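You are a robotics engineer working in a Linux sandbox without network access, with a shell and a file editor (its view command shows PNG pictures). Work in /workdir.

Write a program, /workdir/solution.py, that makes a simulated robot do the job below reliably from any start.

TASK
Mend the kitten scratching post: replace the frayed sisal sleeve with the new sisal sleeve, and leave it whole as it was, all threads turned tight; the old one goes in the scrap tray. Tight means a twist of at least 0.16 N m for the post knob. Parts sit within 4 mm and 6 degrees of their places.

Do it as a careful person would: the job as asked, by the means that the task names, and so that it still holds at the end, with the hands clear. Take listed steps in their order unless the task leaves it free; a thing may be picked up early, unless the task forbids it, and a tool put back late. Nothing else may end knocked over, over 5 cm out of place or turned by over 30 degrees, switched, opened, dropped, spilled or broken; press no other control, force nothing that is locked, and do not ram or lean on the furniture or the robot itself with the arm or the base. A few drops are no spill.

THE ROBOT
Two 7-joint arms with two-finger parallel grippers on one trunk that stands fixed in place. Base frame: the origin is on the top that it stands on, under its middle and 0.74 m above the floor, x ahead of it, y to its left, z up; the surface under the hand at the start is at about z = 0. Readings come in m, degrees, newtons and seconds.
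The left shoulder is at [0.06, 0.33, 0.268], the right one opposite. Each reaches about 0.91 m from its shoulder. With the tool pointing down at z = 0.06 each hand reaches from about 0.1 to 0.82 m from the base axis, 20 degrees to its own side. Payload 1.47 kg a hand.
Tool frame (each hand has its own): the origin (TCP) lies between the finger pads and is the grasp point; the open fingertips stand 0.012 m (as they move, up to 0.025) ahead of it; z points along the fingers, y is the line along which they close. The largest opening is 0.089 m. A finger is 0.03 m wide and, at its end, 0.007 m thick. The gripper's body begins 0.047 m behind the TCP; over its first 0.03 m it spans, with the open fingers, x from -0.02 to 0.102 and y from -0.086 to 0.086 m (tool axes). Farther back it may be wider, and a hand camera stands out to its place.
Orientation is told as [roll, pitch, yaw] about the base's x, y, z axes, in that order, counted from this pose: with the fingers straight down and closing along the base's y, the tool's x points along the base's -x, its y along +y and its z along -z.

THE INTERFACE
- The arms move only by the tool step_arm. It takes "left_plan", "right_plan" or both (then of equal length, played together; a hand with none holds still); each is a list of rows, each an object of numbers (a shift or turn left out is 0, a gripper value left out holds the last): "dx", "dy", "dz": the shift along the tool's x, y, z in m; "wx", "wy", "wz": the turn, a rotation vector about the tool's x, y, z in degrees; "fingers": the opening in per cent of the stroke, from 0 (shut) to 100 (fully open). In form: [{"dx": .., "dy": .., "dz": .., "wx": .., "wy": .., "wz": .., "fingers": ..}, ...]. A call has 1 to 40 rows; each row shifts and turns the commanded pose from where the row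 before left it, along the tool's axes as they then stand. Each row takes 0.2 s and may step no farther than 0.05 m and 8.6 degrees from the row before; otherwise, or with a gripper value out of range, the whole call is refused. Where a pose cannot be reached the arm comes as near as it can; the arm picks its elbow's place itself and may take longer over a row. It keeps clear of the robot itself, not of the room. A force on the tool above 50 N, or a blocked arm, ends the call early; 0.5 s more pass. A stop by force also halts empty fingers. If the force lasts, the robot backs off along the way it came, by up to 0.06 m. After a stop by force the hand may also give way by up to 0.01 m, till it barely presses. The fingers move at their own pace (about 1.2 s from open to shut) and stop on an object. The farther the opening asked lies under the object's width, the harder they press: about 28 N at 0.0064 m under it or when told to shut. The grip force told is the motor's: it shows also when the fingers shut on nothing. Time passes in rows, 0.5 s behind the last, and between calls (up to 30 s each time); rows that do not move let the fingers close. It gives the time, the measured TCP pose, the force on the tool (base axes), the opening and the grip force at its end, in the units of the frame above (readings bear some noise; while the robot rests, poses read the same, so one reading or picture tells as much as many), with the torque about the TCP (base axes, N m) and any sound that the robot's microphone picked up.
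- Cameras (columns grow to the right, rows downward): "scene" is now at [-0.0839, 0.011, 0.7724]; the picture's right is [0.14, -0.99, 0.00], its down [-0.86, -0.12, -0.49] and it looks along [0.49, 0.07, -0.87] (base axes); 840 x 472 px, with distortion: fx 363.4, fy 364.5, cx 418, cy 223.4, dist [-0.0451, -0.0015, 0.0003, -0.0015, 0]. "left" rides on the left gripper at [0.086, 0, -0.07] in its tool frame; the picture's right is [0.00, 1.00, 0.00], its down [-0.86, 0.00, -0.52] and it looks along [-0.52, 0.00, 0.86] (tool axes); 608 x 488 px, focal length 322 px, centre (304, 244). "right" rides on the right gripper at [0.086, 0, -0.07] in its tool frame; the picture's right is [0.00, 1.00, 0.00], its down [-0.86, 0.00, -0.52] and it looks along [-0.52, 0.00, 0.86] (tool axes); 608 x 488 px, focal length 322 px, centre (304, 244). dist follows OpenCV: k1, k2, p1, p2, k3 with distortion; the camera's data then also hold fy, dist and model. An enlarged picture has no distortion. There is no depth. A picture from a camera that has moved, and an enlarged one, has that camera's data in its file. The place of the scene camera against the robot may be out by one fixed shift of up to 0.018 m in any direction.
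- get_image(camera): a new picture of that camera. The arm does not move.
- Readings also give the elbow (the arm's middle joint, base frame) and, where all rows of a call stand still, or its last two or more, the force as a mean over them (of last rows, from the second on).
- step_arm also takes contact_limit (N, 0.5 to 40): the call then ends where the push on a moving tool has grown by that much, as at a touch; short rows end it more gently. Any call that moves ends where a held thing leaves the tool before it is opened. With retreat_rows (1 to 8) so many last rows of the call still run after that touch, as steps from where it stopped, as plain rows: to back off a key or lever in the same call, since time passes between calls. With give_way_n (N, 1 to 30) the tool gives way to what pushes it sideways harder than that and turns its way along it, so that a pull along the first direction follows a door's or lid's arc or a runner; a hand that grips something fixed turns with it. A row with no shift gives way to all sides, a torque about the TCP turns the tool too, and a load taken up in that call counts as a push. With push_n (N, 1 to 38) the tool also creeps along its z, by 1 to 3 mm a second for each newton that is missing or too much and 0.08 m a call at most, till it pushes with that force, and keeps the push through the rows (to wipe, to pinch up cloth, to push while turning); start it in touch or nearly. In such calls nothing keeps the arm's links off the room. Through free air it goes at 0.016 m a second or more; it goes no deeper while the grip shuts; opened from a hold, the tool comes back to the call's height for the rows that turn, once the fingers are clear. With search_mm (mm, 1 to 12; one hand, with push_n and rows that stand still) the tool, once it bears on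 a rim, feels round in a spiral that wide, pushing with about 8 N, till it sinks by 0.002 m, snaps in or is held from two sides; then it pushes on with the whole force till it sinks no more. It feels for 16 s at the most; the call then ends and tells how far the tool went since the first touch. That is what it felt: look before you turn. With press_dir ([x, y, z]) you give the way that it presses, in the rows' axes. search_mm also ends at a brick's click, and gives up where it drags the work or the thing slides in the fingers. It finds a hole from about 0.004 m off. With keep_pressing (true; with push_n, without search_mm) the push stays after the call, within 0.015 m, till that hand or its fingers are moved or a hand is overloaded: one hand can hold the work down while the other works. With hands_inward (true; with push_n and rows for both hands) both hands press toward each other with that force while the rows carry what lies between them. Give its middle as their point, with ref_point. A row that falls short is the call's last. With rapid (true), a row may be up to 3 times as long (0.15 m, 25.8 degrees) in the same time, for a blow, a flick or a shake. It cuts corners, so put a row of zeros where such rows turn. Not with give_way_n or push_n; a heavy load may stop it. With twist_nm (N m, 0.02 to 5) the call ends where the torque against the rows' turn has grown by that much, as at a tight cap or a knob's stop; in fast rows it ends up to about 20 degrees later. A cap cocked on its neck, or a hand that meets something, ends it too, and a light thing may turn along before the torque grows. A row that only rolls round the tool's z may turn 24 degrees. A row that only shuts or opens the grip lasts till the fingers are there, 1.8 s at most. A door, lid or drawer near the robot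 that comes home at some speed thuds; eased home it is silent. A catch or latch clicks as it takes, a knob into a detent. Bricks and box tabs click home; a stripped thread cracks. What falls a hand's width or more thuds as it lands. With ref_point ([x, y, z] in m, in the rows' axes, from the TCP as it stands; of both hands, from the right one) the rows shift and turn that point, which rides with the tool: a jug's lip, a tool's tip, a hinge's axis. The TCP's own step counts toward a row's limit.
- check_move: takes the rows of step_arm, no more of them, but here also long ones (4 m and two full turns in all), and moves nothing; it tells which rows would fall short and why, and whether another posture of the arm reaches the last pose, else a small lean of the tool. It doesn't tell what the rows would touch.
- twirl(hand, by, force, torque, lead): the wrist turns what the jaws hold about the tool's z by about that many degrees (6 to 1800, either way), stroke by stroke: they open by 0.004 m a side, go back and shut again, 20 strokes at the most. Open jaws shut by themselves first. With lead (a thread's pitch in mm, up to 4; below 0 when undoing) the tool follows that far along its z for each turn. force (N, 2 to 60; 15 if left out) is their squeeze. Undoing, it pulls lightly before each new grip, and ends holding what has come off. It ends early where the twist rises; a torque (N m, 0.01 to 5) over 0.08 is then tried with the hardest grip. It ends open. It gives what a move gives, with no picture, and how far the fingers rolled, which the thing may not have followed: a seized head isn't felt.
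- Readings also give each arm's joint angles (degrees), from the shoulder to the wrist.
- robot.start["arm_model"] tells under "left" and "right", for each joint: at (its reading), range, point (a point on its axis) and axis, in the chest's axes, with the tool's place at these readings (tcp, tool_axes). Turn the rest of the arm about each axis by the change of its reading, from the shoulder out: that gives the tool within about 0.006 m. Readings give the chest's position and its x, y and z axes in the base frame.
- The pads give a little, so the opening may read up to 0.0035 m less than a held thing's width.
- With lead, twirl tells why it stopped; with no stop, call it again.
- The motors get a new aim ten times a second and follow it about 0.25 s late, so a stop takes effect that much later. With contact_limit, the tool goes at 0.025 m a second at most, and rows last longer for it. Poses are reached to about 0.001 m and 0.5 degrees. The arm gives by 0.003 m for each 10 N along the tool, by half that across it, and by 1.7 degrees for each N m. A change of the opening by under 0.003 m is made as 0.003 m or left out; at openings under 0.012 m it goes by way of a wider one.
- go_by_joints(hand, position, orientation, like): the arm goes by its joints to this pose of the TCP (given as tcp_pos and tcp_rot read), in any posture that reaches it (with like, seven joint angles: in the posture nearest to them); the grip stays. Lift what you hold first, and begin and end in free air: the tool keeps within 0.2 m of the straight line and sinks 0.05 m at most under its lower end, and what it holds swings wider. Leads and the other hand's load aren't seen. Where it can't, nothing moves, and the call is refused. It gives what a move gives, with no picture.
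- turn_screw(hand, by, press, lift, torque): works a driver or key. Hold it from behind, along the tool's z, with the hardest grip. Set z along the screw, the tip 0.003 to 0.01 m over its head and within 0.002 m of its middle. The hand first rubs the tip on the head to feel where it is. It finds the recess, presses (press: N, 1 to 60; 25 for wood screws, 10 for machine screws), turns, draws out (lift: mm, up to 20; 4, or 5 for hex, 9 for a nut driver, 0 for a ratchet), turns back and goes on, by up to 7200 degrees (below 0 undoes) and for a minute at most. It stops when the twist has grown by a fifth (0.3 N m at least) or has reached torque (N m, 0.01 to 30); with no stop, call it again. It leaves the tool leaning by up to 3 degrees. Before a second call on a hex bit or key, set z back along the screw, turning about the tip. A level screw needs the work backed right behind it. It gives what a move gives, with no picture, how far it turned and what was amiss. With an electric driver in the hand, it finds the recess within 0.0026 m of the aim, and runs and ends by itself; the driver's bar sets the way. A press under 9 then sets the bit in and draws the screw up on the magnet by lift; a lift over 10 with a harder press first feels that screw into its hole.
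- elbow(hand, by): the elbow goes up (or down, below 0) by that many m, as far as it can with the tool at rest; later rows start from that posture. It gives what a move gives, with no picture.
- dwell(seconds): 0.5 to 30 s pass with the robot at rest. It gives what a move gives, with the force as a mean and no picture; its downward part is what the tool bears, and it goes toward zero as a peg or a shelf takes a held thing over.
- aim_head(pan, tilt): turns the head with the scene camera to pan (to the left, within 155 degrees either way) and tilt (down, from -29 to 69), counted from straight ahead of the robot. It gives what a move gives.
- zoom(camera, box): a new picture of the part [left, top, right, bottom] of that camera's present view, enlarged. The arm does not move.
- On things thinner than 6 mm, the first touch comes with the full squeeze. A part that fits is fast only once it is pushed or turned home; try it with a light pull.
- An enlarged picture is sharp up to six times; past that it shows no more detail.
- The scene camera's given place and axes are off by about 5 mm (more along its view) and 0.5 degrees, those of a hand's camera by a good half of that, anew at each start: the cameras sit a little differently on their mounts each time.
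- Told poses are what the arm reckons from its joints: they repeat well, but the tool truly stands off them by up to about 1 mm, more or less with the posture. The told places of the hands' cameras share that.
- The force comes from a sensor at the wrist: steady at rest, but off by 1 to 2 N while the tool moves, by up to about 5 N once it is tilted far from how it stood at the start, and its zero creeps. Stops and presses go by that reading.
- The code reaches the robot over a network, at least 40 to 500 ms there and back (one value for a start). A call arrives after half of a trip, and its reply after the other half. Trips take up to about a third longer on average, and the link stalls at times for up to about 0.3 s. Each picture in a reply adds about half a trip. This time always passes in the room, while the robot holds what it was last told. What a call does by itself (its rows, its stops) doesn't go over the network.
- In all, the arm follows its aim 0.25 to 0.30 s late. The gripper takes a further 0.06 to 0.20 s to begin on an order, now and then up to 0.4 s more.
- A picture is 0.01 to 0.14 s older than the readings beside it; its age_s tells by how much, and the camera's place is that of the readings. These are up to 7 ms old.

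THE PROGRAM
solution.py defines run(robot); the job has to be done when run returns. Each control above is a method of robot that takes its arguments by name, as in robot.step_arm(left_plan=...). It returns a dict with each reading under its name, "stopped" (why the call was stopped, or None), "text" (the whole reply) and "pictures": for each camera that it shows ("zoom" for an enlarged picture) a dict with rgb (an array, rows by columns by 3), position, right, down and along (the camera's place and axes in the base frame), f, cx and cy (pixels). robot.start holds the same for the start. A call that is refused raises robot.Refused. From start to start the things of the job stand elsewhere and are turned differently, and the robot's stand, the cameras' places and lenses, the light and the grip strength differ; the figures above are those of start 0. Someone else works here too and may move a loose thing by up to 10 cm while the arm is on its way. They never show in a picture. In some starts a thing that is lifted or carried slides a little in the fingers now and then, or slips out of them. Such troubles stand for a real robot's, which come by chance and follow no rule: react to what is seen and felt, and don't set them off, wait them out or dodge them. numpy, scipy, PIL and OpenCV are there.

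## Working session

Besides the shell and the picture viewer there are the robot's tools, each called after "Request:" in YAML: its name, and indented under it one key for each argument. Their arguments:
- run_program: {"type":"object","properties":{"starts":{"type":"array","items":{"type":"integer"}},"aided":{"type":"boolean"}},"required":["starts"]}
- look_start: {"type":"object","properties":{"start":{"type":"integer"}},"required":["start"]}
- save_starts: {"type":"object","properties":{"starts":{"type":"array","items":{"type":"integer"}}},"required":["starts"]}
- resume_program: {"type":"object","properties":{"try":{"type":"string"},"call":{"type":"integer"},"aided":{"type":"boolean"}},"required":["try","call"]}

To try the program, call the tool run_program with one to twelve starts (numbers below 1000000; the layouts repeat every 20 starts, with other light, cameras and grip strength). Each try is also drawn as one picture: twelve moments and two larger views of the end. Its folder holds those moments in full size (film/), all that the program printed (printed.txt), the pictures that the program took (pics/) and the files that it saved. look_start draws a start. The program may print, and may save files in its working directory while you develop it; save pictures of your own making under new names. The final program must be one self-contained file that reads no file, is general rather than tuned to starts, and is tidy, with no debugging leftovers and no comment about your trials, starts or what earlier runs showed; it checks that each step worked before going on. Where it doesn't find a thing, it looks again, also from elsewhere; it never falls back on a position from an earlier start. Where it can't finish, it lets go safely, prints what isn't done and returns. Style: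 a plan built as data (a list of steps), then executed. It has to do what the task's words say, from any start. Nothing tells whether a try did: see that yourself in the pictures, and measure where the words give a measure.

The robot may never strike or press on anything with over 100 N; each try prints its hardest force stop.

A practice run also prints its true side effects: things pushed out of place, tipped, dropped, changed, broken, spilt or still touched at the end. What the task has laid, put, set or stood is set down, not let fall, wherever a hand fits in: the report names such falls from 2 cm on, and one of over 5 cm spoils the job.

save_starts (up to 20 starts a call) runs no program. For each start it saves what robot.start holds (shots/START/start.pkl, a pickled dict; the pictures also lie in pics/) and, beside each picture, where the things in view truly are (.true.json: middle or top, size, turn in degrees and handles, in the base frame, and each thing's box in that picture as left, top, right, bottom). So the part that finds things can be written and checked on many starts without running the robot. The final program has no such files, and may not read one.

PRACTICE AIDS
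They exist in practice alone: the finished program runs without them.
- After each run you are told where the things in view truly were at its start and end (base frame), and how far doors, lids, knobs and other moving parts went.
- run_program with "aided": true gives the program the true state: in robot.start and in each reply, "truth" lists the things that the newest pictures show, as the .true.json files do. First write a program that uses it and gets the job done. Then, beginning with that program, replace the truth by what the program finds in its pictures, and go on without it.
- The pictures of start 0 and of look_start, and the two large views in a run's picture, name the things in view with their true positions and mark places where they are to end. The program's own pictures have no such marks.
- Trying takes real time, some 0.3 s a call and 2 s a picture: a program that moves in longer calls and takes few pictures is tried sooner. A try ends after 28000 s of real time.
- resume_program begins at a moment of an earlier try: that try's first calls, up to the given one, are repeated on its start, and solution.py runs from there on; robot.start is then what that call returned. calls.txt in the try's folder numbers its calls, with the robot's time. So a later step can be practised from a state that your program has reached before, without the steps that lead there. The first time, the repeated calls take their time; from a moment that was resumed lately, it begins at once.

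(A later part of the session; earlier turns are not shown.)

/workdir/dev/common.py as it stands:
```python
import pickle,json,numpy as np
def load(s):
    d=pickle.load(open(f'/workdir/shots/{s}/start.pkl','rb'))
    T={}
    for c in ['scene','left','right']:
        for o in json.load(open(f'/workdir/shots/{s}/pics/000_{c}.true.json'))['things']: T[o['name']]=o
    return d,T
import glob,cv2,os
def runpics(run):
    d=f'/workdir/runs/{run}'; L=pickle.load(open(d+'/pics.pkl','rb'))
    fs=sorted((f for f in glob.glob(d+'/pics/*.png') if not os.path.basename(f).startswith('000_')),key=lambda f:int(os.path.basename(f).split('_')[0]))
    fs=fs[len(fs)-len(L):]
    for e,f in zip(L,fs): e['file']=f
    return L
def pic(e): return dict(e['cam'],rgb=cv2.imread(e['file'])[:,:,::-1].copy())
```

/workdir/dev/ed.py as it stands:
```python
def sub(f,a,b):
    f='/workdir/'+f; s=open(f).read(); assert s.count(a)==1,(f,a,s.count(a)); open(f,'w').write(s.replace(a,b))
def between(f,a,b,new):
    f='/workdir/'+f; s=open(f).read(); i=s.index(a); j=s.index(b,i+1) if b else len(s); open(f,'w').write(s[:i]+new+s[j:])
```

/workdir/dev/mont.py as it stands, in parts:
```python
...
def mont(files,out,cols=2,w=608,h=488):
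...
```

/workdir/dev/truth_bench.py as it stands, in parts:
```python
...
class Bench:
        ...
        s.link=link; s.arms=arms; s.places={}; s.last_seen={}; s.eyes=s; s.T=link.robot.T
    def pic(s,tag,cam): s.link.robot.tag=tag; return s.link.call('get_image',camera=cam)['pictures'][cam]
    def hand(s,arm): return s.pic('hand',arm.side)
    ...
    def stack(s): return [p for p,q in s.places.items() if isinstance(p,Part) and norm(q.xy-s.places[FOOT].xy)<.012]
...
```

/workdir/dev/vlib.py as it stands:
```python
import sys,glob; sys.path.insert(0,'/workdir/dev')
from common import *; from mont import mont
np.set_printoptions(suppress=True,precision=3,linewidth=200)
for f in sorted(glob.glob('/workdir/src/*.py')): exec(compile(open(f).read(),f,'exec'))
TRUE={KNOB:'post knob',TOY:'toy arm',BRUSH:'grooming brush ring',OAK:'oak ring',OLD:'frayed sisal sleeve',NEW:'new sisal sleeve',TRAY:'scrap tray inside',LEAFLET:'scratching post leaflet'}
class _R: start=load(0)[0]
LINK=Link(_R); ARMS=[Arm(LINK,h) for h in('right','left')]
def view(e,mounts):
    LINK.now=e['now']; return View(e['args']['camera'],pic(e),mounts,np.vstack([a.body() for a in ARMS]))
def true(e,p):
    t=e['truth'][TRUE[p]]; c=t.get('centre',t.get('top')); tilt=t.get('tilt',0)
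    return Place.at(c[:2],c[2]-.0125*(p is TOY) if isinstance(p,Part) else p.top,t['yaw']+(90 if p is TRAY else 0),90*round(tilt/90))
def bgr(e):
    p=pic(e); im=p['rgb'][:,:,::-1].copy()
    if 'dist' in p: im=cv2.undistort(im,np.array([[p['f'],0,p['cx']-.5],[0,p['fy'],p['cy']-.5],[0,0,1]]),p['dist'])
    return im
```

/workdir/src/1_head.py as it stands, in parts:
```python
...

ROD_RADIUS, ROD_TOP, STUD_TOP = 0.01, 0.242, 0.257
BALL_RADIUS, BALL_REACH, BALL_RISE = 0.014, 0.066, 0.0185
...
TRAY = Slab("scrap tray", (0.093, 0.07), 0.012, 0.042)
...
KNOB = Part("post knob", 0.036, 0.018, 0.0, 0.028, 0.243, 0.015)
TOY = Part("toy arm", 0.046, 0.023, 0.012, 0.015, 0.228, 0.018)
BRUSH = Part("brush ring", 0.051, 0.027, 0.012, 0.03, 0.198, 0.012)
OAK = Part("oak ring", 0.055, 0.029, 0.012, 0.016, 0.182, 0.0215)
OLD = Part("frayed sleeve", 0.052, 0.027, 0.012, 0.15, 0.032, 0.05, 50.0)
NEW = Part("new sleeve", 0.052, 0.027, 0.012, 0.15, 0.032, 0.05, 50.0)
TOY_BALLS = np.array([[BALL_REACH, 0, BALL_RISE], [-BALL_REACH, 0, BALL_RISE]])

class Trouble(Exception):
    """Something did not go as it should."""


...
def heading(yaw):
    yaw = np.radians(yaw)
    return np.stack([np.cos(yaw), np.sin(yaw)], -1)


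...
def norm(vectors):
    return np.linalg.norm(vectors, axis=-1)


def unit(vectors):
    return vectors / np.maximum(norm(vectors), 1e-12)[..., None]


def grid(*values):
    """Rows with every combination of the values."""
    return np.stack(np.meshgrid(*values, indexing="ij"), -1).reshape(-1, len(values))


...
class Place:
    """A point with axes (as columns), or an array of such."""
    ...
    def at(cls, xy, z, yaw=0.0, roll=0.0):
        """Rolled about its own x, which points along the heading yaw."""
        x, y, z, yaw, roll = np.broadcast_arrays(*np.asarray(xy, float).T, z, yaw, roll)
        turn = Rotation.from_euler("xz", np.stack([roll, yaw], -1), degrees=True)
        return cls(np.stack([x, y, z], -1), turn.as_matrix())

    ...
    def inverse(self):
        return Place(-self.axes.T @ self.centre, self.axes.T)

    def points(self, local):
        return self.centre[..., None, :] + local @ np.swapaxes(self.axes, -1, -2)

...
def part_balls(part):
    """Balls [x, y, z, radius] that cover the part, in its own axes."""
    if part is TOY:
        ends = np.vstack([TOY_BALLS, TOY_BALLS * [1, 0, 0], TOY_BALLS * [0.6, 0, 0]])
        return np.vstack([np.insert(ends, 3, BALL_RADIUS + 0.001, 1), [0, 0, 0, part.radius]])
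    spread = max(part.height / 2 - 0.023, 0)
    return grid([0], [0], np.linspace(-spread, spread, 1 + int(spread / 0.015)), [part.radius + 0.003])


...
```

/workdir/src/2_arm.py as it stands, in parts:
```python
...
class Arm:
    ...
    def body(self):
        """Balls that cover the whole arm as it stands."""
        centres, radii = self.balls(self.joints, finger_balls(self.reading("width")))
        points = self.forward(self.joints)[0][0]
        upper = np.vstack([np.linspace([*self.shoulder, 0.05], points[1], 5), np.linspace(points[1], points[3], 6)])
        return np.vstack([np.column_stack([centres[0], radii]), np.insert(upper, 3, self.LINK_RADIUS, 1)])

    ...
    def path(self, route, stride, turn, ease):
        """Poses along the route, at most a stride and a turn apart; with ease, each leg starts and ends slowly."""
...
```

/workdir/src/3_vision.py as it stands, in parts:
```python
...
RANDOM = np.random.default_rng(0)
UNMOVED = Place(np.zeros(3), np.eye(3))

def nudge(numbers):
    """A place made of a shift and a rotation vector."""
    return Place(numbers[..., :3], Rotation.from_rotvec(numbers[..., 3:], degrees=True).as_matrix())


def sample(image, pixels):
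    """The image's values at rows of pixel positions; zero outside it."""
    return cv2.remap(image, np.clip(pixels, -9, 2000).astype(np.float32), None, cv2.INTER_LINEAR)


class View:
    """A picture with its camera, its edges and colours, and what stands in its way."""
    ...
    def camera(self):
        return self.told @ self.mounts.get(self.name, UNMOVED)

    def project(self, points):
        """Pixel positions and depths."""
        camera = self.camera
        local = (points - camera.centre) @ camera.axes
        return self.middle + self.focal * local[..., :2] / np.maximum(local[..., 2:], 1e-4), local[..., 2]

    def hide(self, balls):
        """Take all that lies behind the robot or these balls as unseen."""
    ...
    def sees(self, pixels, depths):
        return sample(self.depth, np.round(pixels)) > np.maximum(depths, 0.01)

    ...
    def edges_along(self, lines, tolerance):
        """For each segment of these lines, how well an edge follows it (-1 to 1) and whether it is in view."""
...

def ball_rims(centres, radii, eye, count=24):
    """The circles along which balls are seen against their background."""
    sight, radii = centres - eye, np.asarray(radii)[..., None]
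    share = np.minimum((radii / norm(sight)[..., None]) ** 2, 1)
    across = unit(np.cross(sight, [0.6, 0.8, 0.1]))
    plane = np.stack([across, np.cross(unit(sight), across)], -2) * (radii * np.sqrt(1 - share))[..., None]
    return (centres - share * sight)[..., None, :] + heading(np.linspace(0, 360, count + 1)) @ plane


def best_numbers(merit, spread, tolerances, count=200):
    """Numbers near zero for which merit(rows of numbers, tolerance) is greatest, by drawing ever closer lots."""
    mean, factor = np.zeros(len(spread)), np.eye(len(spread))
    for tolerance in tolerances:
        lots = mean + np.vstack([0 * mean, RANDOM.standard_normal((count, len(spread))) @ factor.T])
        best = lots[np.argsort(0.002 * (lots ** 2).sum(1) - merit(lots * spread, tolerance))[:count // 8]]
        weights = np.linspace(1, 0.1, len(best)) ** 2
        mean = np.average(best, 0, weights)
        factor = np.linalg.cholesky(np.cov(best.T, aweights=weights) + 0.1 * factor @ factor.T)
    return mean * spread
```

View /tmp/m.png

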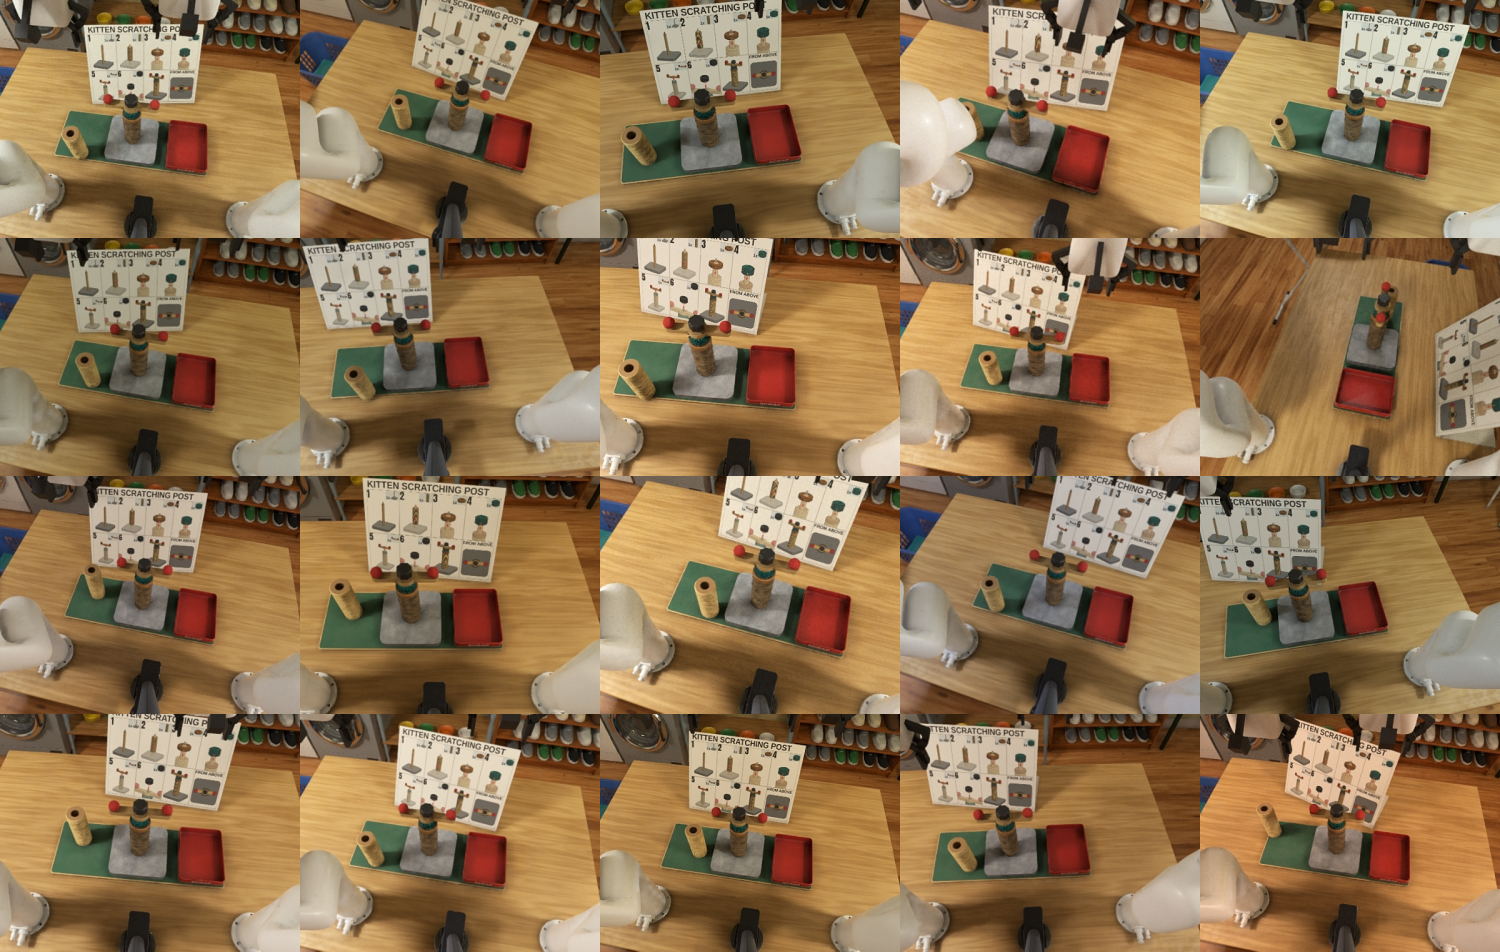

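View /tmp/m2.png

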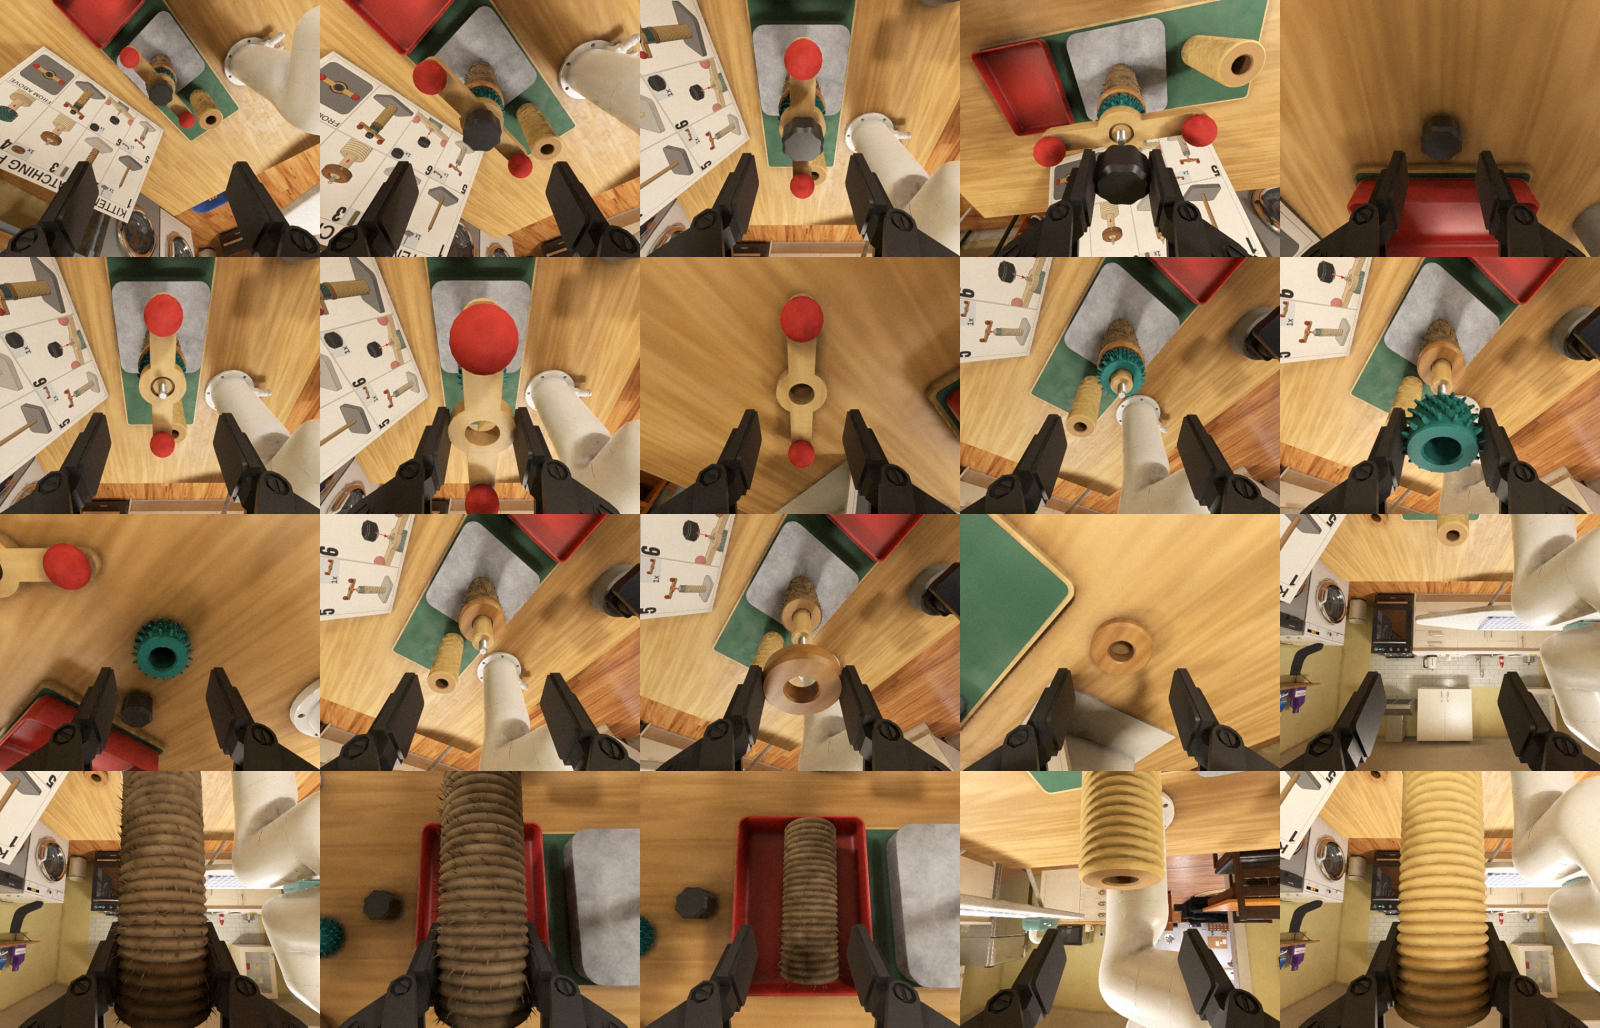

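```bash
cd /workdir && cat > /tmp/b.py <<'E'
exec(open('/workdir/dev/vlib.py').read())
import matplotlib; matplotlib.use('Agg'); import matplotlib.pyplot as plt
E
python3 /tmp/b.py 2>&1 | tail -1
cat > /tmp/b.py <<'E'
exec(open('/workdir/dev/vlib.py').read())
from collections import defaultdict
S=defaultdict(list)
def add(k,v,P):
    px,d=v.project(np.array(P,float)); ok=v.sees(px[None],d[None])[0]
    if ok.mean()>.6: S[k].append(np.median(sample(v.tones,px[None])[0][ok],0))
def ring(c,r,z): return np.column_stack([np.array(c)[:2]+r*heading(np.arange(0,360,30)),[z]*12])
def common(v,e):
    t=true(e,TOY); n=true(e,NEW)
    add('foot',v,ring(t.xy,.07,.032)); add('tray',v,ring(true(e,TRAY).xy,.04,.014)); add('ball',v,t.points(TOY_BALLS)); add('newtop',v,ring(n.xy,.019,.16)); add('newside',v,[n.centre+[0,0,z] for z in (-.04,-.02,0)])
    add('knob',v,ring(t.xy,.008,.271)); add('oldside',v,[[*t.xy,z] for z in (.05,.07,.09)])
    b=Place.at(t.xy,.01,t.yaw); add('board',v,b.points(grid([-.11,-.14,-.25],[-.08,-.03,.03,.08],[0]))); add('table',v,b.points(grid([-.3,.3,.32],[-.08,-.03,.03,.08],[-.01])))
    S['median'].append(np.median(v.tones.reshape(-1,3),0))
for s in range(20):
    d,T=load(s); LINK.now=d; v=View('scene',d['pictures']['scene'],{},np.vstack([a.body() for a in ARMS])); common(v,dict(truth=T))
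for run in ['011_start1','011_start2','011_start9','012_start3','008_start0','008_start4','008_start5','009_start7','009_start10','009_start6']:
    L=runpics(run)
    for e in [e for e in L if e['tag'] in('hand','calib')][:8]: common(view(e,{}),e)
    for e in L:
        for p in (KNOB,TOY,BRUSH,OAK):
            if e['tag'] in ('held '+p.name,'confirm '+p.name):
                q=true(e,p); add('top '+p.name,view(e,{}),ring(q.xy,.018 if p.bore else .008,q.z+p.height/2))
        for p in (OLD,NEW):
            if e['tag']=='held '+p.name: add('held '+p.name,view(e,{}),(true(e,p).centre+grid([-.005,.005],[-.005,.005],[-.005,0,.005])))
for k,a in S.items():
    a=np.array(a); print('%18s %3d'%(k,len(a)),*[np.round(np.percentile(a[:,i],[1,10,50,90,99]),2) for i in range(3)])
im=np.full((700,900,3),255,np.uint8); rng=np.random.default_rng(1)
for i,(k,a) in enumerate(S.items()):
    if k=='median': continue
    c=tuple(int(x) for x in rng.integers(0,230,3)); cv2.putText(im,k,(5,400+18*i),0,.5,c,2)
    for L,r,b in a: cv2.circle(im,(int(400+r*280),int(130-b*450)),3,c,-1)
cv2.imwrite('/tmp/m.png',im)
E
python3 /tmp/b.py
```

```text
ModuleNotFoundError: No module named 'matplotlib'
              foot  72 [4.54 4.62 4.82 4.97 5.09] [-0.03  0.01  0.05  0.09  0.13] [-0.14 -0.12 -0.08 -0.05 -0.02]
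              tray  60 [4.06 4.19 4.46 4.69 4.91] [0.57 0.73 0.88 1.12 1.17] [-0.27 -0.22 -0.17 -0.13 -0.11]
              ball  72 [3.88 4.09 4.31 4.67 4.9 ] [0.22 0.66 1.07 1.12 1.18] [-0.48 -0.35 -0.22 -0.16 -0.14]
            newtop  54 [4.25 4.56 4.85 5.08 5.23] [0.12 0.2  0.25 0.32 0.85] [-0.49 -0.47 -0.42 -0.36 -0.31]
           newside  63 [3.84 4.34 4.72 4.94 5.16] [0.16 0.19 0.23 0.3  0.98] [-0.62 -0.59 -0.54 -0.45 -0.33]
              knob  72 [3.64 3.76 4.03 4.27 4.88] [0.   0.03 0.07 0.12 0.16] [-0.24 -0.17 -0.13 -0.09 -0.07]
           oldside  72 [3.18 3.66 4.23 4.54 4.77] [-0.57 -0.19  0.23  0.33  0.39] [-0.64 -0.52 -0.39 -0.3  -0.15]
             board  66 [4.08 4.2  4.45 4.63 4.86] [-0.36 -0.31 -0.25 -0.14  0.04] [-0.35 -0.33 -0.29 -0.25 -0.22]
             table  52 [4.43 4.66 4.88 5.09 5.18] [0.15 0.2  0.25 0.39 0.93] [-0.57 -0.54 -0.41 -0.3  -0.25]
            median  72 [4.47 4.56 4.75 4.94 5.01] [0.13 0.16 0.2  0.26 0.31] [-0.47 -0.44 -0.34 -0.27 -0.24]
     top post knob  16 [3.3  3.37 3.87 4.51 4.73] [0.02 0.03 0.07 0.14 0.16] [-0.32 -0.27 -0.18 -0.11 -0.08]
       top toy arm  18 [4.45 4.57 4.82 5.18 5.19] [0.   0.18 0.22 0.24 0.28] [-0.55 -0.52 -0.45 -0.36 -0.31]
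    top brush ring  19 [3.68 3.87 4.29 4.56 4.73] [-0.84 -0.8  -0.63 -0.11  0.15] [-0.29 -0.19 -0.15 -0.12 -0.1 ]
      top oak ring  18 [4.09 4.18 4.47 4.89 4.94] [0.25 0.28 0.35 0.37 0.38] [-0.65 -0.6  -0.55 -0.44 -0.3 ]
held frayed sleeve   6 [3.65 3.93 4.34 4.43 4.51] [0.23 0.23 0.25 0.28 0.28] [-0.53 -0.48 -0.4  -0.39 -0.39]
   held new sleeve  15 [4.32 4.43 5.02 5.12 5.18] [0.2  0.21 0.22 0.29 0.29] [-0.63 -0.58 -0.55 -0.52 -0.51]
```

View /tmp/m.png

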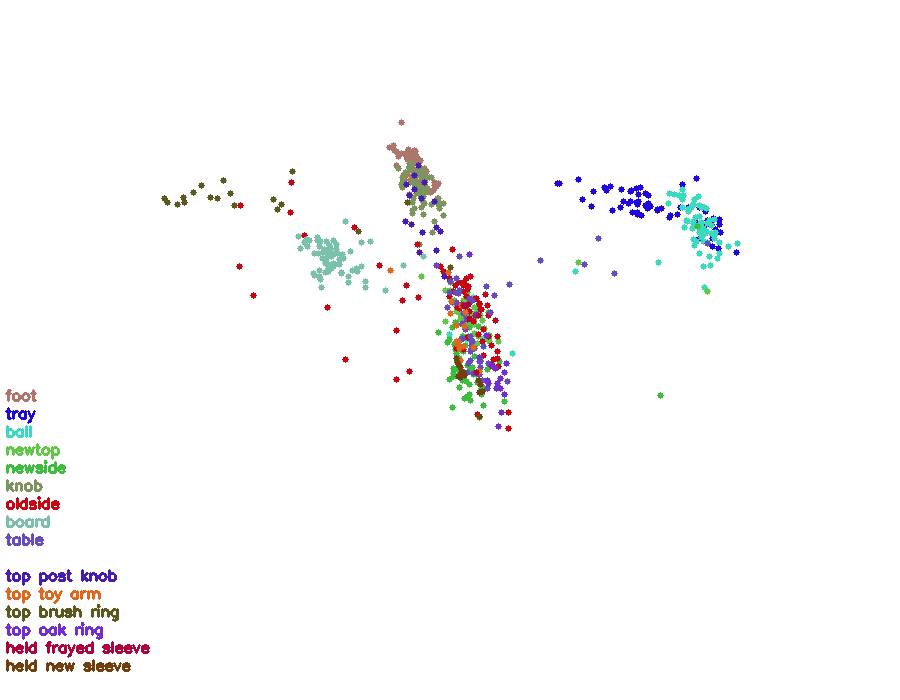

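```bash
cd /workdir && cat > /tmp/e.py <<'E'
import sys; sys.path.insert(0,'/workdir/dev')
from ed import *
f='src/1_head.py'
between(f,'ROD_RADIUS, ROD_TOP','class Trouble','''ROD_RADIUS, ROD_TOP, STUD_TOP = 0.011, 0.242, 0.257
THREAD_PITCH_MM, THREAD_LENGTH = 1.25, 0.007
TIGHT_NM = 0.25
STROKE = 0.089
TOUCH_N = 4.5

# Colours, as the ranges of log brightness, log(red / green) and log(blue / green).
RED = ((0, 9), (0.52, 9), (-9, 9))
TEAL = ((0, 9), (-9, -0.25), (-0.27, 9))
GREEN = ((0, 9), (-0.5, -0.03), (-9, -0.12))
GREY = ((4.1, 9), (-0.12, 0.2), (-0.26, 9))
WHITE = ((4.6, 9), (-0.12, 0.2), (-0.28, 9))
BLACK = ((0, 4.7), (-0.12, 0.21), (-0.38, 9))
BROWN = ((0, 4.8), (0.1, 0.5), (-9, -0.22))
WOOD = ((0, 9), (0.18, 0.55), (-9, -0.3))
STRAW = ((4.1, 9), (0.08, 0.42), (-9, -0.36))


@dataclass(frozen=True)
class Slab:
    """A thing with a rectangular ground plan. Its place is the middle of its top."""
    name: str
    colour: tuple
    half: tuple         # half its length and width
    corner: float       # radius of its corners
    top: float


@dataclass(frozen=True)
class Part:
    """A part of the post. Its place is the middle of its round body."""
    name: str
    colour: tuple
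    width: float        # between the jaws
    radius: float       # of its end faces
    bore: float = 0.0   # radius of its hole
    height: float = 0.0
    seat: float = 0.0   # z of its underside on the post
    grip: float = 0.0   # distance of the grasp point from its middle
    lean: float = 0.0   # of the hand that holds it upright


BOARD = Slab("board", GREEN, (0.275, 0.1), 0.01, 0.01)
FOOT = Slab("post's foot", GREY, (0.09, 0.09), 0.02, 0.032)
TRAY = Slab("scrap tray", RED, (0.093, 0.07), 0.012, 0.042)
LEAFLET = Slab("leaflet", WHITE, (0.21, 0.0965), 0.0, 0.265)
TRAY_FLOOR = 0.014
LEAFLET_RIDGE = 0.04

KNOB = Part("post knob", BLACK, 0.036, 0.018, 0.0, 0.028, 0.243, 0.015)
TOY = Part("toy arm", RED, 0.046, 0.023, 0.012, 0.015, 0.228, 0.018)
BRUSH = Part("brush ring", TEAL, 0.051, 0.022, 0.012, 0.03, 0.198, 0.012)
OAK = Part("oak ring", WOOD, 0.055, 0.029, 0.012, 0.016, 0.182, 0.0215)
OLD = Part("frayed sleeve", BROWN, 0.052, 0.027, 0.012, 0.15, 0.032, 0.05, 50.0)
NEW = Part("new sleeve", STRAW, 0.052, 0.027, 0.012, 0.15, 0.032, 0.05, 50.0)
BALL = Part("toy ball", RED, 0.028, 0.014)
TOY_BALLS = np.array([[0.0662, 0, 0.0185], [-0.0662, 0, 0.0185]])


''')
sub(f,'BALL_RADIUS + 0.001','BALL.radius + 0.001')
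sub(f,'[part.radius + 0.003])','[part.width / 2 + 0.004])')
f='src/3_vision.py'
sub(f,'''

def ball_rims(''','''
    def colour_at(self, points, colour):
        """For rows of points, how well the colour is shown there (0 to 1) and whether they are in view."""
        pixels, depths = self.project(points)
        tones, (low, high) = sample(self.tones, pixels), np.float32(colour).T
        return np.clip(0.5 + np.minimum(tones - low, high - tones).min(2) / 0.1, 0, 1), self.sees(pixels, depths)


def ring(radius, z, angles):
    """Points on a circle round the z axis."""
    return np.stack(np.broadcast_arrays(*np.moveaxis(radius * heading(angles), -1, 0), z), -1)


def ball_rims(''')
sub(f,'''def best_numbers(''','''def barrel_outline(part, places, eye):
    """The rim and the bore of a round body's near end, and the line round its flanks and far end."""
    sight = eye - places.centre
    along = (sight * places.axis).sum(1, keepdims=True)
    axis, out = places.axis * np.sign(along), sight - along * places.axis
    facing = Place(places.centre, np.stack([unit(out), np.cross(axis, unit(out)), axis], -1))
    flank = np.degrees(np.arccos(part.radius / np.maximum(norm(out), part.radius)))[:, None]
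    end, angles = part.height / 2, np.linspace(-180, 180, 21)
    end_shows = np.clip(8 * (abs(along) - end) / norm(sight)[:, None], 0, 1)
    side = np.linspace(end, -end, 2 + int(part.height / 0.012))[:-1]
    far = ring(part.radius, np.r_[side, [-end] * 9, side[::-1]], flank * np.r_[0 * side - 1, np.linspace(-1, 1, 9), 0 * side + 1])
    return [(facing.points(ring(part.radius, end, angles)), np.maximum(end_shows, abs(angles[1:] - 9) < flank)),
            (facing.points(ring(part.bore, end, angles)), end_shows * (part.bore > 0)),
            (facing.points(far), flank / 90)]


def slab_points(slab, plan):
    """The points on the slab's upper face over these points of its ground plan."""
    if slab is LEAFLET:
        up = (plan[:, 1:] / slab.half[1] + 1) / 2
        return np.hstack([plan[:, :1], up * LEAFLET_RIDGE + (up - 1) * slab.half[1], (up - 1) * slab.top])
    return np.insert(plan, 2, 0, 1)


def outline(thing, places, eye):
    """Lines along which the thing shows edges to the eye, for each of these places, with their weights."""
    if isinstance(thing, Slab):
        angles = (np.arange(0, 450, 90)[:, None] + [0, 45, 90]).ravel()
        bends = np.sign(heading(np.arange(15) // 3 * 90 + 45)) * np.subtract(thing.half, thing.corner)
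        bends += thing.corner * heading(angles)
        plan = [np.linspace(bends[i], bends[i + 1], 10 if i % 3 == 2 else 1, endpoint=False) for i in range(13)]
        return [(places.points(slab_points(thing, np.vstack(plan))), 1.0)]
    if thing is BALL:
        return [(ball_rims(places.centre, BALL.radius, eye), 1.0)]
    balls = np.moveaxis(places.points(TOY_BALLS), 1, 0) if thing is TOY else []
    return barrel_outline(thing, places, eye) + [(ball_rims(ball, BALL.radius, eye), 1.5) for ball in balls]


def skin(thing):
    """Points of the thing, in its own axes, at which its colour shows from any side."""
    if isinstance(thing, Slab):
        return slab_points(thing, grid(np.linspace(-0.85, 0.85, 6), np.linspace(-0.85, 0.85, 4)) * thing.half)
    if thing in (TOY, BALL):
        centres = TOY_BALLS if thing is TOY else np.zeros((1, 3))
        return np.vstack(centres[:, None] + 0.75 * BALL.radius * np.vstack([np.eye(3), -np.eye(3)]))
    return ring(0.8 * thing.radius, np.linspace(-0.45, 0.45, 12) * thing.height, np.arange(12) * 150)


def cover(thing):
    """Balls, in the thing's own axes, behind which nothing can be seen."""
    if thing is LEAFLET:
        return np.insert(slab_points(thing, grid(np.linspace(-0.9, 0.9, 11), np.linspace(-0.85, 0.85, 8)) * thing.half), 3, 0.028, 1)
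    return part_balls(thing) - [0, 0, 0, 0.002] if isinstance(thing, Part) else np.zeros((0, 4))


def match(thing, places, views, tolerance):
    """How well the views show the thing at each place: about 0.6 where it is, and about 0 or less elsewhere."""
    edges = seen = whole = miscoloured = skin_seen = 0
    for view in views:
        for line, weight in outline(thing, places, view.camera.centre):
            fit, shows = view.edges_along(line, tolerance)
            weights = np.broadcast_to(weight, fit.shape)
            edges, seen, whole = edges + (weights * shows * fit).sum(1), seen + (weights * shows).sum(1), whole + weights.sum(1)
        fit, shows = view.colour_at(places.points(skin(thing)), thing.colour)
        miscoloured, skin_seen = miscoloured + (shows * (1 - fit)).sum(1), skin_seen + shows.sum(1)
    return edges / (seen + 0.2 * whole / len(views)) - 0.5 * miscoloured / (skin_seen + 1)


def best_numbers(''')
s=open('/workdir/'+f).read().rstrip('\n')+'''


def moved(place, numbers, axes=np.eye(3)):
    """The place shifted, and turned about its centre, by rows of six numbers that count along these axes."""
    change = nudge(numbers)
    return Place(place.centre + change.centre @ axes.T, axes @ change.axes @ axes.T @ place.axes)


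def refine(thing, place, views, freedom, axes=np.eye(3)):
    """The best match near a place, and its score. Freedom tells how far it may shift and turn, as in moved."""
    def merit(numbers, tolerance):
        return match(thing, moved(place, numbers, axes), views, tolerance)

    tolerances = [0.003, 0.003, 0.002, 0.002, 0.001, 0.001, 0.001] + [FINE] * np.count_nonzero(freedom)
    numbers = best_numbers(merit, np.array(freedom, float), tolerances)
    return moved(place, numbers, axes), merit(numbers[None], FINE)[0]


'''
s=s.replace('''UNMOVED =''','''FINE = 0.0006
UNMOVED =''')
open('/workdir/'+f,'w').write(s)
sub('src/2_arm.py','''        return np.vstack([np.column_stack([centres[0], radii]), np.insert(upper, 3, self.LINK_RADIUS, 1)])''','''        return np.vstack([np.column_stack([centres[0], radii]), np.insert(upper, 3, self.LINK_RADIUS, 1), [*points[1], 0.09]])''')
E
python3 /tmp/e.py
cat > /tmp/b.py <<'E'
exec(open('/workdir/dev/vlib.py').read())
# true mounts from true landmark places
import pickle
M={}
for run in ['010_start1','010_start2','011_start1','011_start2','011_start9','012_start3','008_start0','008_start2','008_start3','008_start4','008_start5','008_start9','009_start0','009_start3','009_start4','009_start5','009_start6','009_start7','009_start9','009_start10']:
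    L=runpics(run); E=[e for e in L if e['tag'] in('hand','calib')][:8]+[e for e in L if e['args']['camera']=='scene'][:2]; ob=[]
    for e in E:
        v=view(e,{}); t=true(e,TOY); big=v.name=='scene'
        v.hide(np.vstack([true(e,p).balls(cover(p)) for p in (OLD,KNOB,BRUSH)]))
        for th,pl in [(BALL,Place(b,np.eye(3))) for b in t.points(TOY_BALLS)]+[(FOOT,Place.at(t.xy,.032,t.yaw))]*big:
            r=np.arange(-.03,.031,.003); g=moved(pl,grid(r,r,*[[0]]*4)); p0=g[np.argmax(match(th,g,[v],.003))]
            ax=np.linalg.svd((pl.centre-v.camera.centre)[None])[2].T
            q,s=refine(th,p0,[v],[.008,.002,.002,0,0,0],ax); ob.append((v,q.centre,pl.centre,s))
    M[run]={}; out=[]
    for n in sorted({o[0].name for o in ob}):
        pr=np.array([.012 if n=='scene' else .003]*3+[.3]*3)
        def res(x):
            r=[]
            for v,c,B,s in ob:
                if v.name!=n or s<.3: continue
                p=(v.told@nudge(x)).inverse().points(B[None])[0]; c=v.told.inverse().points(c[None])[0]
                r+=[*(p[:2]/p[2]-c[:2]/c[2])*v.focal/.7,(norm(p)/norm(c)-1)/.01]
            return np.r_[r,x/pr]
        s=least_squares(res,np.zeros(6),loss='soft_l1',x_scale=pr); M[run][n]=s.x; out+=[n[0],np.round(s.x*([1000]*3+[1]*3),1),s.fun.std().round(1)]
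    print(run,'%.2f'%min(o[3] for o in ob),np.round([o[3] for o in ob[-3:]],2),*out)
pickle.dump(M,open('/workdir/dev/mounts.pkl','wb'))
E
time python3 /tmp/b.py
```

```text
010_start1 0.45 [0.69 0.69 0.67] l [-1.9 -1.7 -6.3  0.1 -0.1 -0.1] 1.0 r [ 0.5  1.  -0.   0.   0.1 -0. ] 0.5 s [ 0.5  0.5 -3.8 -0.   0.2 -0.2] 0.8
010_start2 0.45 [0.66 0.66 0.67] l [-1.6  4.3 -2.3 -0.1  0.3  0.2] 0.7 r [-2.  -1.  -0.2 -0.1 -0.   0. ] 0.7 s [ 0.2 -5.2  2.8  0.1  0.1 -0.1] 0.5
011_start1 0.40 [0.68 0.69 0.67] l [-1.9 -1.8 -6.2  0.1 -0.1 -0.1] 1.0 r [ 0.6  0.7  0.1 -0.  -0.  -0. ] 0.6 s [ 0.6  0.2 -3.6 -0.1  0.2 -0.2] 0.7
011_start2 0.42 [0.66 0.66 0.67] l [-0.8  4.1 -2.3 -0.1  0.   0.1] 0.7 r [-2.2 -1.  -0.2 -0.1  0.   0.1] 0.7 s [ 0.2 -5.1  2.6  0.1  0.1 -0.1] 0.5
011_start9 0.40 [0.59 0.69 0.5 ] l [-0.5  0.3  2.6  0.1  0.2  0. ] 0.8 r [ 0.4 -0.6  2.7 -0.2  0.4 -0.1] 1.2 s [-16.9   4.7  10.7  -0.1   0.1  -0.1] 1.7
012_start3 0.56 [0.69 0.66 0.59] l [-1.1 -0.3 -0.2  0.  -0.1 -0.1] 1.0 r [ 0.7  2.3 -6.9 -0.  -0.  -0.3] 0.7 s [13.7  2.6 -8.2  0.2 -0.   0.1] 0.9
008_start0 0.41 [0.59 0.64 0.61] r [ 0.8  0.2  3.  -0.   0.  -0.1] 0.7 s [ 9.3 -0.1 -4.7  0.2 -0.1 -0. ] 0.7
008_start2 0.42 [0.63 0.68 0.67] r [-2.6 -1.1 -0.2 -0.1  0.1  0.1] 1.0 s [ 0.9 -4.7  0.6  0.1  0.1 -0.1] 0.5
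008_start3 0.58 [0.66 0.66 0.61] r [ 0.5  1.9 -7.  -0.1  0.  -0.3] 0.8 s [13.5  2.2 -9.7  0.2  0.   0. ] 1.0
008_start4 0.00 [0.   0.54 0.57] r [-0.4 -0.7 -4.5 -0.2 -0.1  0.1] 0.8 s [-19.9  -5.   -3.5   0.1  -0.1  -0.1] 0.6
008_start5 0.41 [0.66 0.66 0.6 ] r [ 2.1 -1.5 -9.6 -0.2 -0.  -0.1] 0.9 s [10.8  2.1 -0.8  0.3 -0.1  0.2] 1.0
008_start9 0.37 [0.55 0.63 0.47] l [-0.2  0.3  2.7  0.1  0.1  0. ] 0.9 s [-17.9   7.    5.5  -0.    0.1  -0.1] 1.7
009_start0 0.61 [0.62 0.61 0.62] s [ 9.1  0.  -4.7  0.2 -0.   0. ] 0.8
009_start3 0.59 [0.65 0.63 0.61] l [-1.2 -0.2  0.1  0.  -0.1 -0.1] 1.0 s [13.3  1.3 -8.4  0.1  0.   0. ] 0.8
009_start4 0.59 [0.68 0.64 0.59] l [-2.   1.5 -1.  -0.2 -0.1  0.3] 0.7 s [-20.1  -5.2  -4.8   0.1  -0.1  -0.1] 0.7
009_start5 0.62 [0.66 0.65 0.62] s [10.8  2.3 -0.5  0.3 -0.1  0.3] 0.9
009_start6 0.58 [0.69 0.6  0.58] s [-6.4  8.1 -8.9  0.4 -0.1 -0. ] 0.8
009_start7 0.61 [0.66 0.66 0.61] l [ 0.4  2.2 -1.4 -0.1  0.2  0.1] 0.8 s [15.2  3.1  4.   0.1  0.   0.1] 0.7
009_start9 0.39 [0.55 0.66 0.39] r [ 0.4 -0.8  2.7 -0.2  0.3 -0.2] 1.1 s [-17.    6.8   7.8   0.    0.   -0.1] 1.9
009_start10 0.57 [0.62 0.61 0.64] l [ 4.1 -2.7  6.4  0.2  0.1 -0. ] 0.7 s [ 2.7 16.8 -9.3 -0.   0.1  0. ] 0.9
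real	0m9.824s
user	0m9.667s
sys	0m0.446s
```

```bash
cd /workdir && cat >> dev/vlib.py <<'E'
import pickle
MOUNTS={r:{n:nudge(x) for n,x in m.items()} for r,m in pickle.load(open('/workdir/dev/mounts.pkl','rb')).items()}
def draw(im,v,th,pl,col=(0,255,255),k=1,o=(0,0)):
    for line,w in outline(th,pl[None],v.camera.centre):
        px,d=v.project(line); w=np.broadcast_to(w,(1,line.shape[1]-1))[0]; m=(px[0,1:]+px[0,:-1])/2; s=v.sees(m[None],d[:,1:])[0]
        for a,ww,ss in zip(m,w,s):
            if ww>.05 and abs(a).max()<3000: cv2.circle(im,tuple(np.round(16*((a-o+.5)*k-.5)).astype(int)),24,col if ss else (255,0,0),-1,cv2.LINE_AA,4)
    return im
def crop(e,v,th,*pls,size=400,text=''):
    px=np.vstack([v.project(l)[0][0] for l,w in outline(th,pls[0][None],v.camera.centre)]); im=bgr(e); px=np.clip(px,0,im.shape[1::-1])
    c=(px.min(0)+px.max(0))/2; r=max(np.ptp(px,axis=0).max()*.58,12); o=np.round(c-r); k=size/(2*r)
    out=cv2.warpAffine(im,np.array([[k,0,(.5-o[0])*k-.5],[0,k,(.5-o[1])*k-.5]]),(size,size),flags=cv2.INTER_CUBIC)
    for pl,col in zip(pls,[(0,255,255),(255,0,255)]): draw(out,v,th,pl,col,k,o)
    cv2.putText(out,text,(3,14),0,.5,(0,0,0),3); cv2.putText(out,text,(3,14),0,.5,(255,255,255),1); return out
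E
cat > /tmp/b.py <<'E'
exec(open('/workdir/dev/vlib.py').read())
run='011_start2'; L=runpics(run); ims=[]
e=L[1]; v=view(e,MOUNTS[run]); t=true(e,TOY)
for th,pl in [(FOOT,Place.at(t.xy,.032,t.yaw)),(BOARD,Place.at(t.xy,.01,t.yaw)),(TRAY,true(e,TRAY))]: ims.append(crop(e,v,th,pl))
e=L[0]; ims.append(crop(e,view(e,MOUNTS[run]),LEAFLET,true(e,LEAFLET)))
for tag in ('held ','confirm '):
  for p in (KNOB,TOY,BRUSH,OAK):
    e=[e for e in L if e['tag']==tag+p.name and e['args']['camera']!='scene'][-1]; ims.append(crop(e,view(e,MOUNTS[run]),p,true(e,p)))
mont(ims,'/tmp/m.png',4,400,400)
E
time python3 /tmp/b.py
```

```text
real	0m0.766s
user	0m0.887s
sys	0m0.076s
```

View /tmp/m.png

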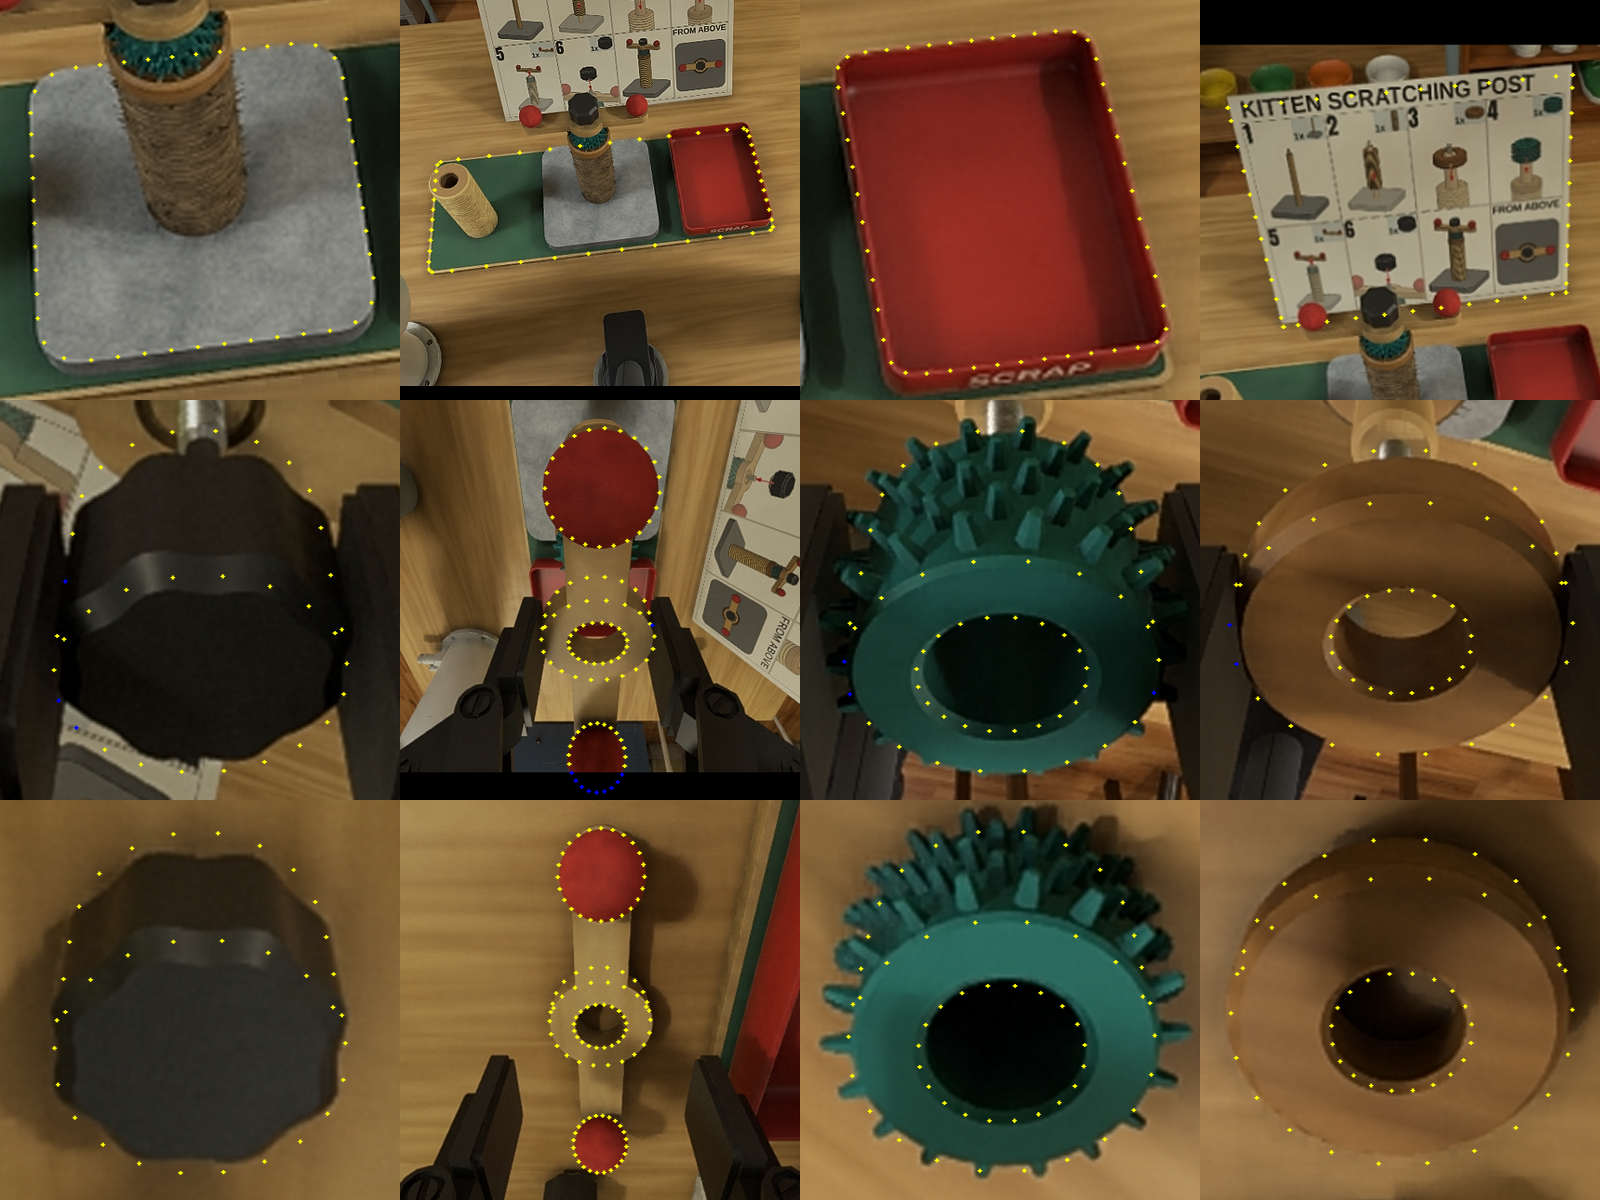

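```bash
cd /workdir && cat > /tmp/e.py <<'E'
import sys; sys.path.insert(0,'/workdir/dev')
from ed import *
f='src/1_head.py'
sub(f,'''    radius: float       # of its end faces
    bore: float = 0.0   # radius of its hole
''','''    radius: float       # of its rims
    bore: float = 0.0   # radius of its hole
    bevel: float = 0.0  # how far the rims lie back from its ends
''')
between(f,'KNOB = Part','BALL = Part','''KNOB = Part("post knob", BLACK, 0.036, 0.018, 0.0, 0.003, 0.028, 0.243, 0.015)
TOY = Part("toy arm", RED, 0.046, 0.023, 0.012, 0.001, 0.015, 0.228, 0.018)
BRUSH = Part("brush ring", TEAL, 0.051, 0.022, 0.012, 0.001, 0.03, 0.198, 0.012)
OAK = Part("oak ring", WOOD, 0.055, 0.029, 0.012, 0.0015, 0.016, 0.182, 0.0215)
OLD = Part("frayed sleeve", BROWN, 0.052, 0.027, 0.012, 0.001, 0.15, 0.032, 0.05, 50.0)
NEW = Part("new sleeve", STRAW, 0.052, 0.027, 0.012, 0.001, 0.15, 0.032, 0.05, 50.0)
''')
sub('src/3_vision.py','end, angles = part.height / 2,','end, angles = part.height / 2 - part.bevel,')
E
python3 /tmp/e.py
cat > /tmp/b.py <<'E'
exec(open('/workdir/dev/vlib.py').read())
from dataclasses import replace
from collections import defaultdict
D=defaultdict(list)
for run in ['010_start1','011_start1','011_start2','011_start9','012_start3']:
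    L=runpics(run)[:50]
    for e in L:
        for p in (KNOB,TOY,BRUSH,OAK,OLD,NEW):
            if e['tag'] in('held '+p.name,'confirm '+p.name) or p is NEW and e['tag']=='hand':
                if e['truth'][TRUE[p]]['tilt']%90<2: D[p].append((view(e,MOUNTS[run]),true(e,p)))
for run in MOUNTS:
    L=runpics(run); e=[e for e in L if e['args']['camera']=='scene'][0]; t=true(e,TOY); v=view(e,MOUNTS[run]); D[LEAFLET].append((v,true(e,LEAFLET)))
    if run<'010': continue
    for e in L[1:6]:
        v=view(e,MOUNTS[run])
        for th,pl in [(FOOT,Place.at(t.xy,.032,t.yaw)),(BOARD,Place.at(t.xy,.01,t.yaw)),(TRAY,true(e,TRAY))]: D[th].append((v,pl))
r=np.arange(-.0009,.001,.00045); G=grid(r,r,*[[0]]*4)
def sc(th,data): return np.mean([match(th,moved(pl,G),[v],FINE).max() for v,pl in data])
for th,data in D.items():
    if th is LEAFLET:
        for LEAFLET_RIDGE in np.arange(.04,.066,.003): print(round(LEAFLET_RIDGE,3),sc(th,data).round(2),end='; ')
        print(); continue
    th=replace(th); s0=sc(th,data); keys=['radius','bore','bevel'] if isinstance(th,Part) else ['corner','h0','h1']
    for step in (.001,.0004,.0002):
        for k in keys:
            if k=='bore' and not th.bore: continue
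            o=[replace(th,**({k:getattr(th,k)+d*step*(3 if k=='corner' else 1)} if k[0]!='h' else {'half':tuple(np.add(th.half,d*step*np.eye(2)[int(k[1])]))})) for d in (-2,-1,0,1,2)]
            th=max(o,key=lambda t:sc(t,data))
    print(th.name,len(data),s0.round(2),sc(th,data).round(2),[(k,np.round(1000*np.array(getattr(th,k)),1)) for k in (keys if isinstance(th,Part) else ['corner','half'])])
E
time python3 /tmp/b.py
```

```text
Traceback (most recent call last):
  File "/tmp/b.py", line 12, in <module>
    L=runpics(run); e=[e for e in L if e['args']['camera']=='scene'][0]; t=true(e,TOY); v=view(e,MOUNTS[run]); D[LEAFLET].append((v,true(e,LEAFLET)))
                                                                                                                                    ~~~~^^^^^^^^^^^
  File "<string>", line 11, in true
KeyError: 'scratching post leaflet'

real	0m4.457s
user	0m3.466s
sys	0m1.081s
```

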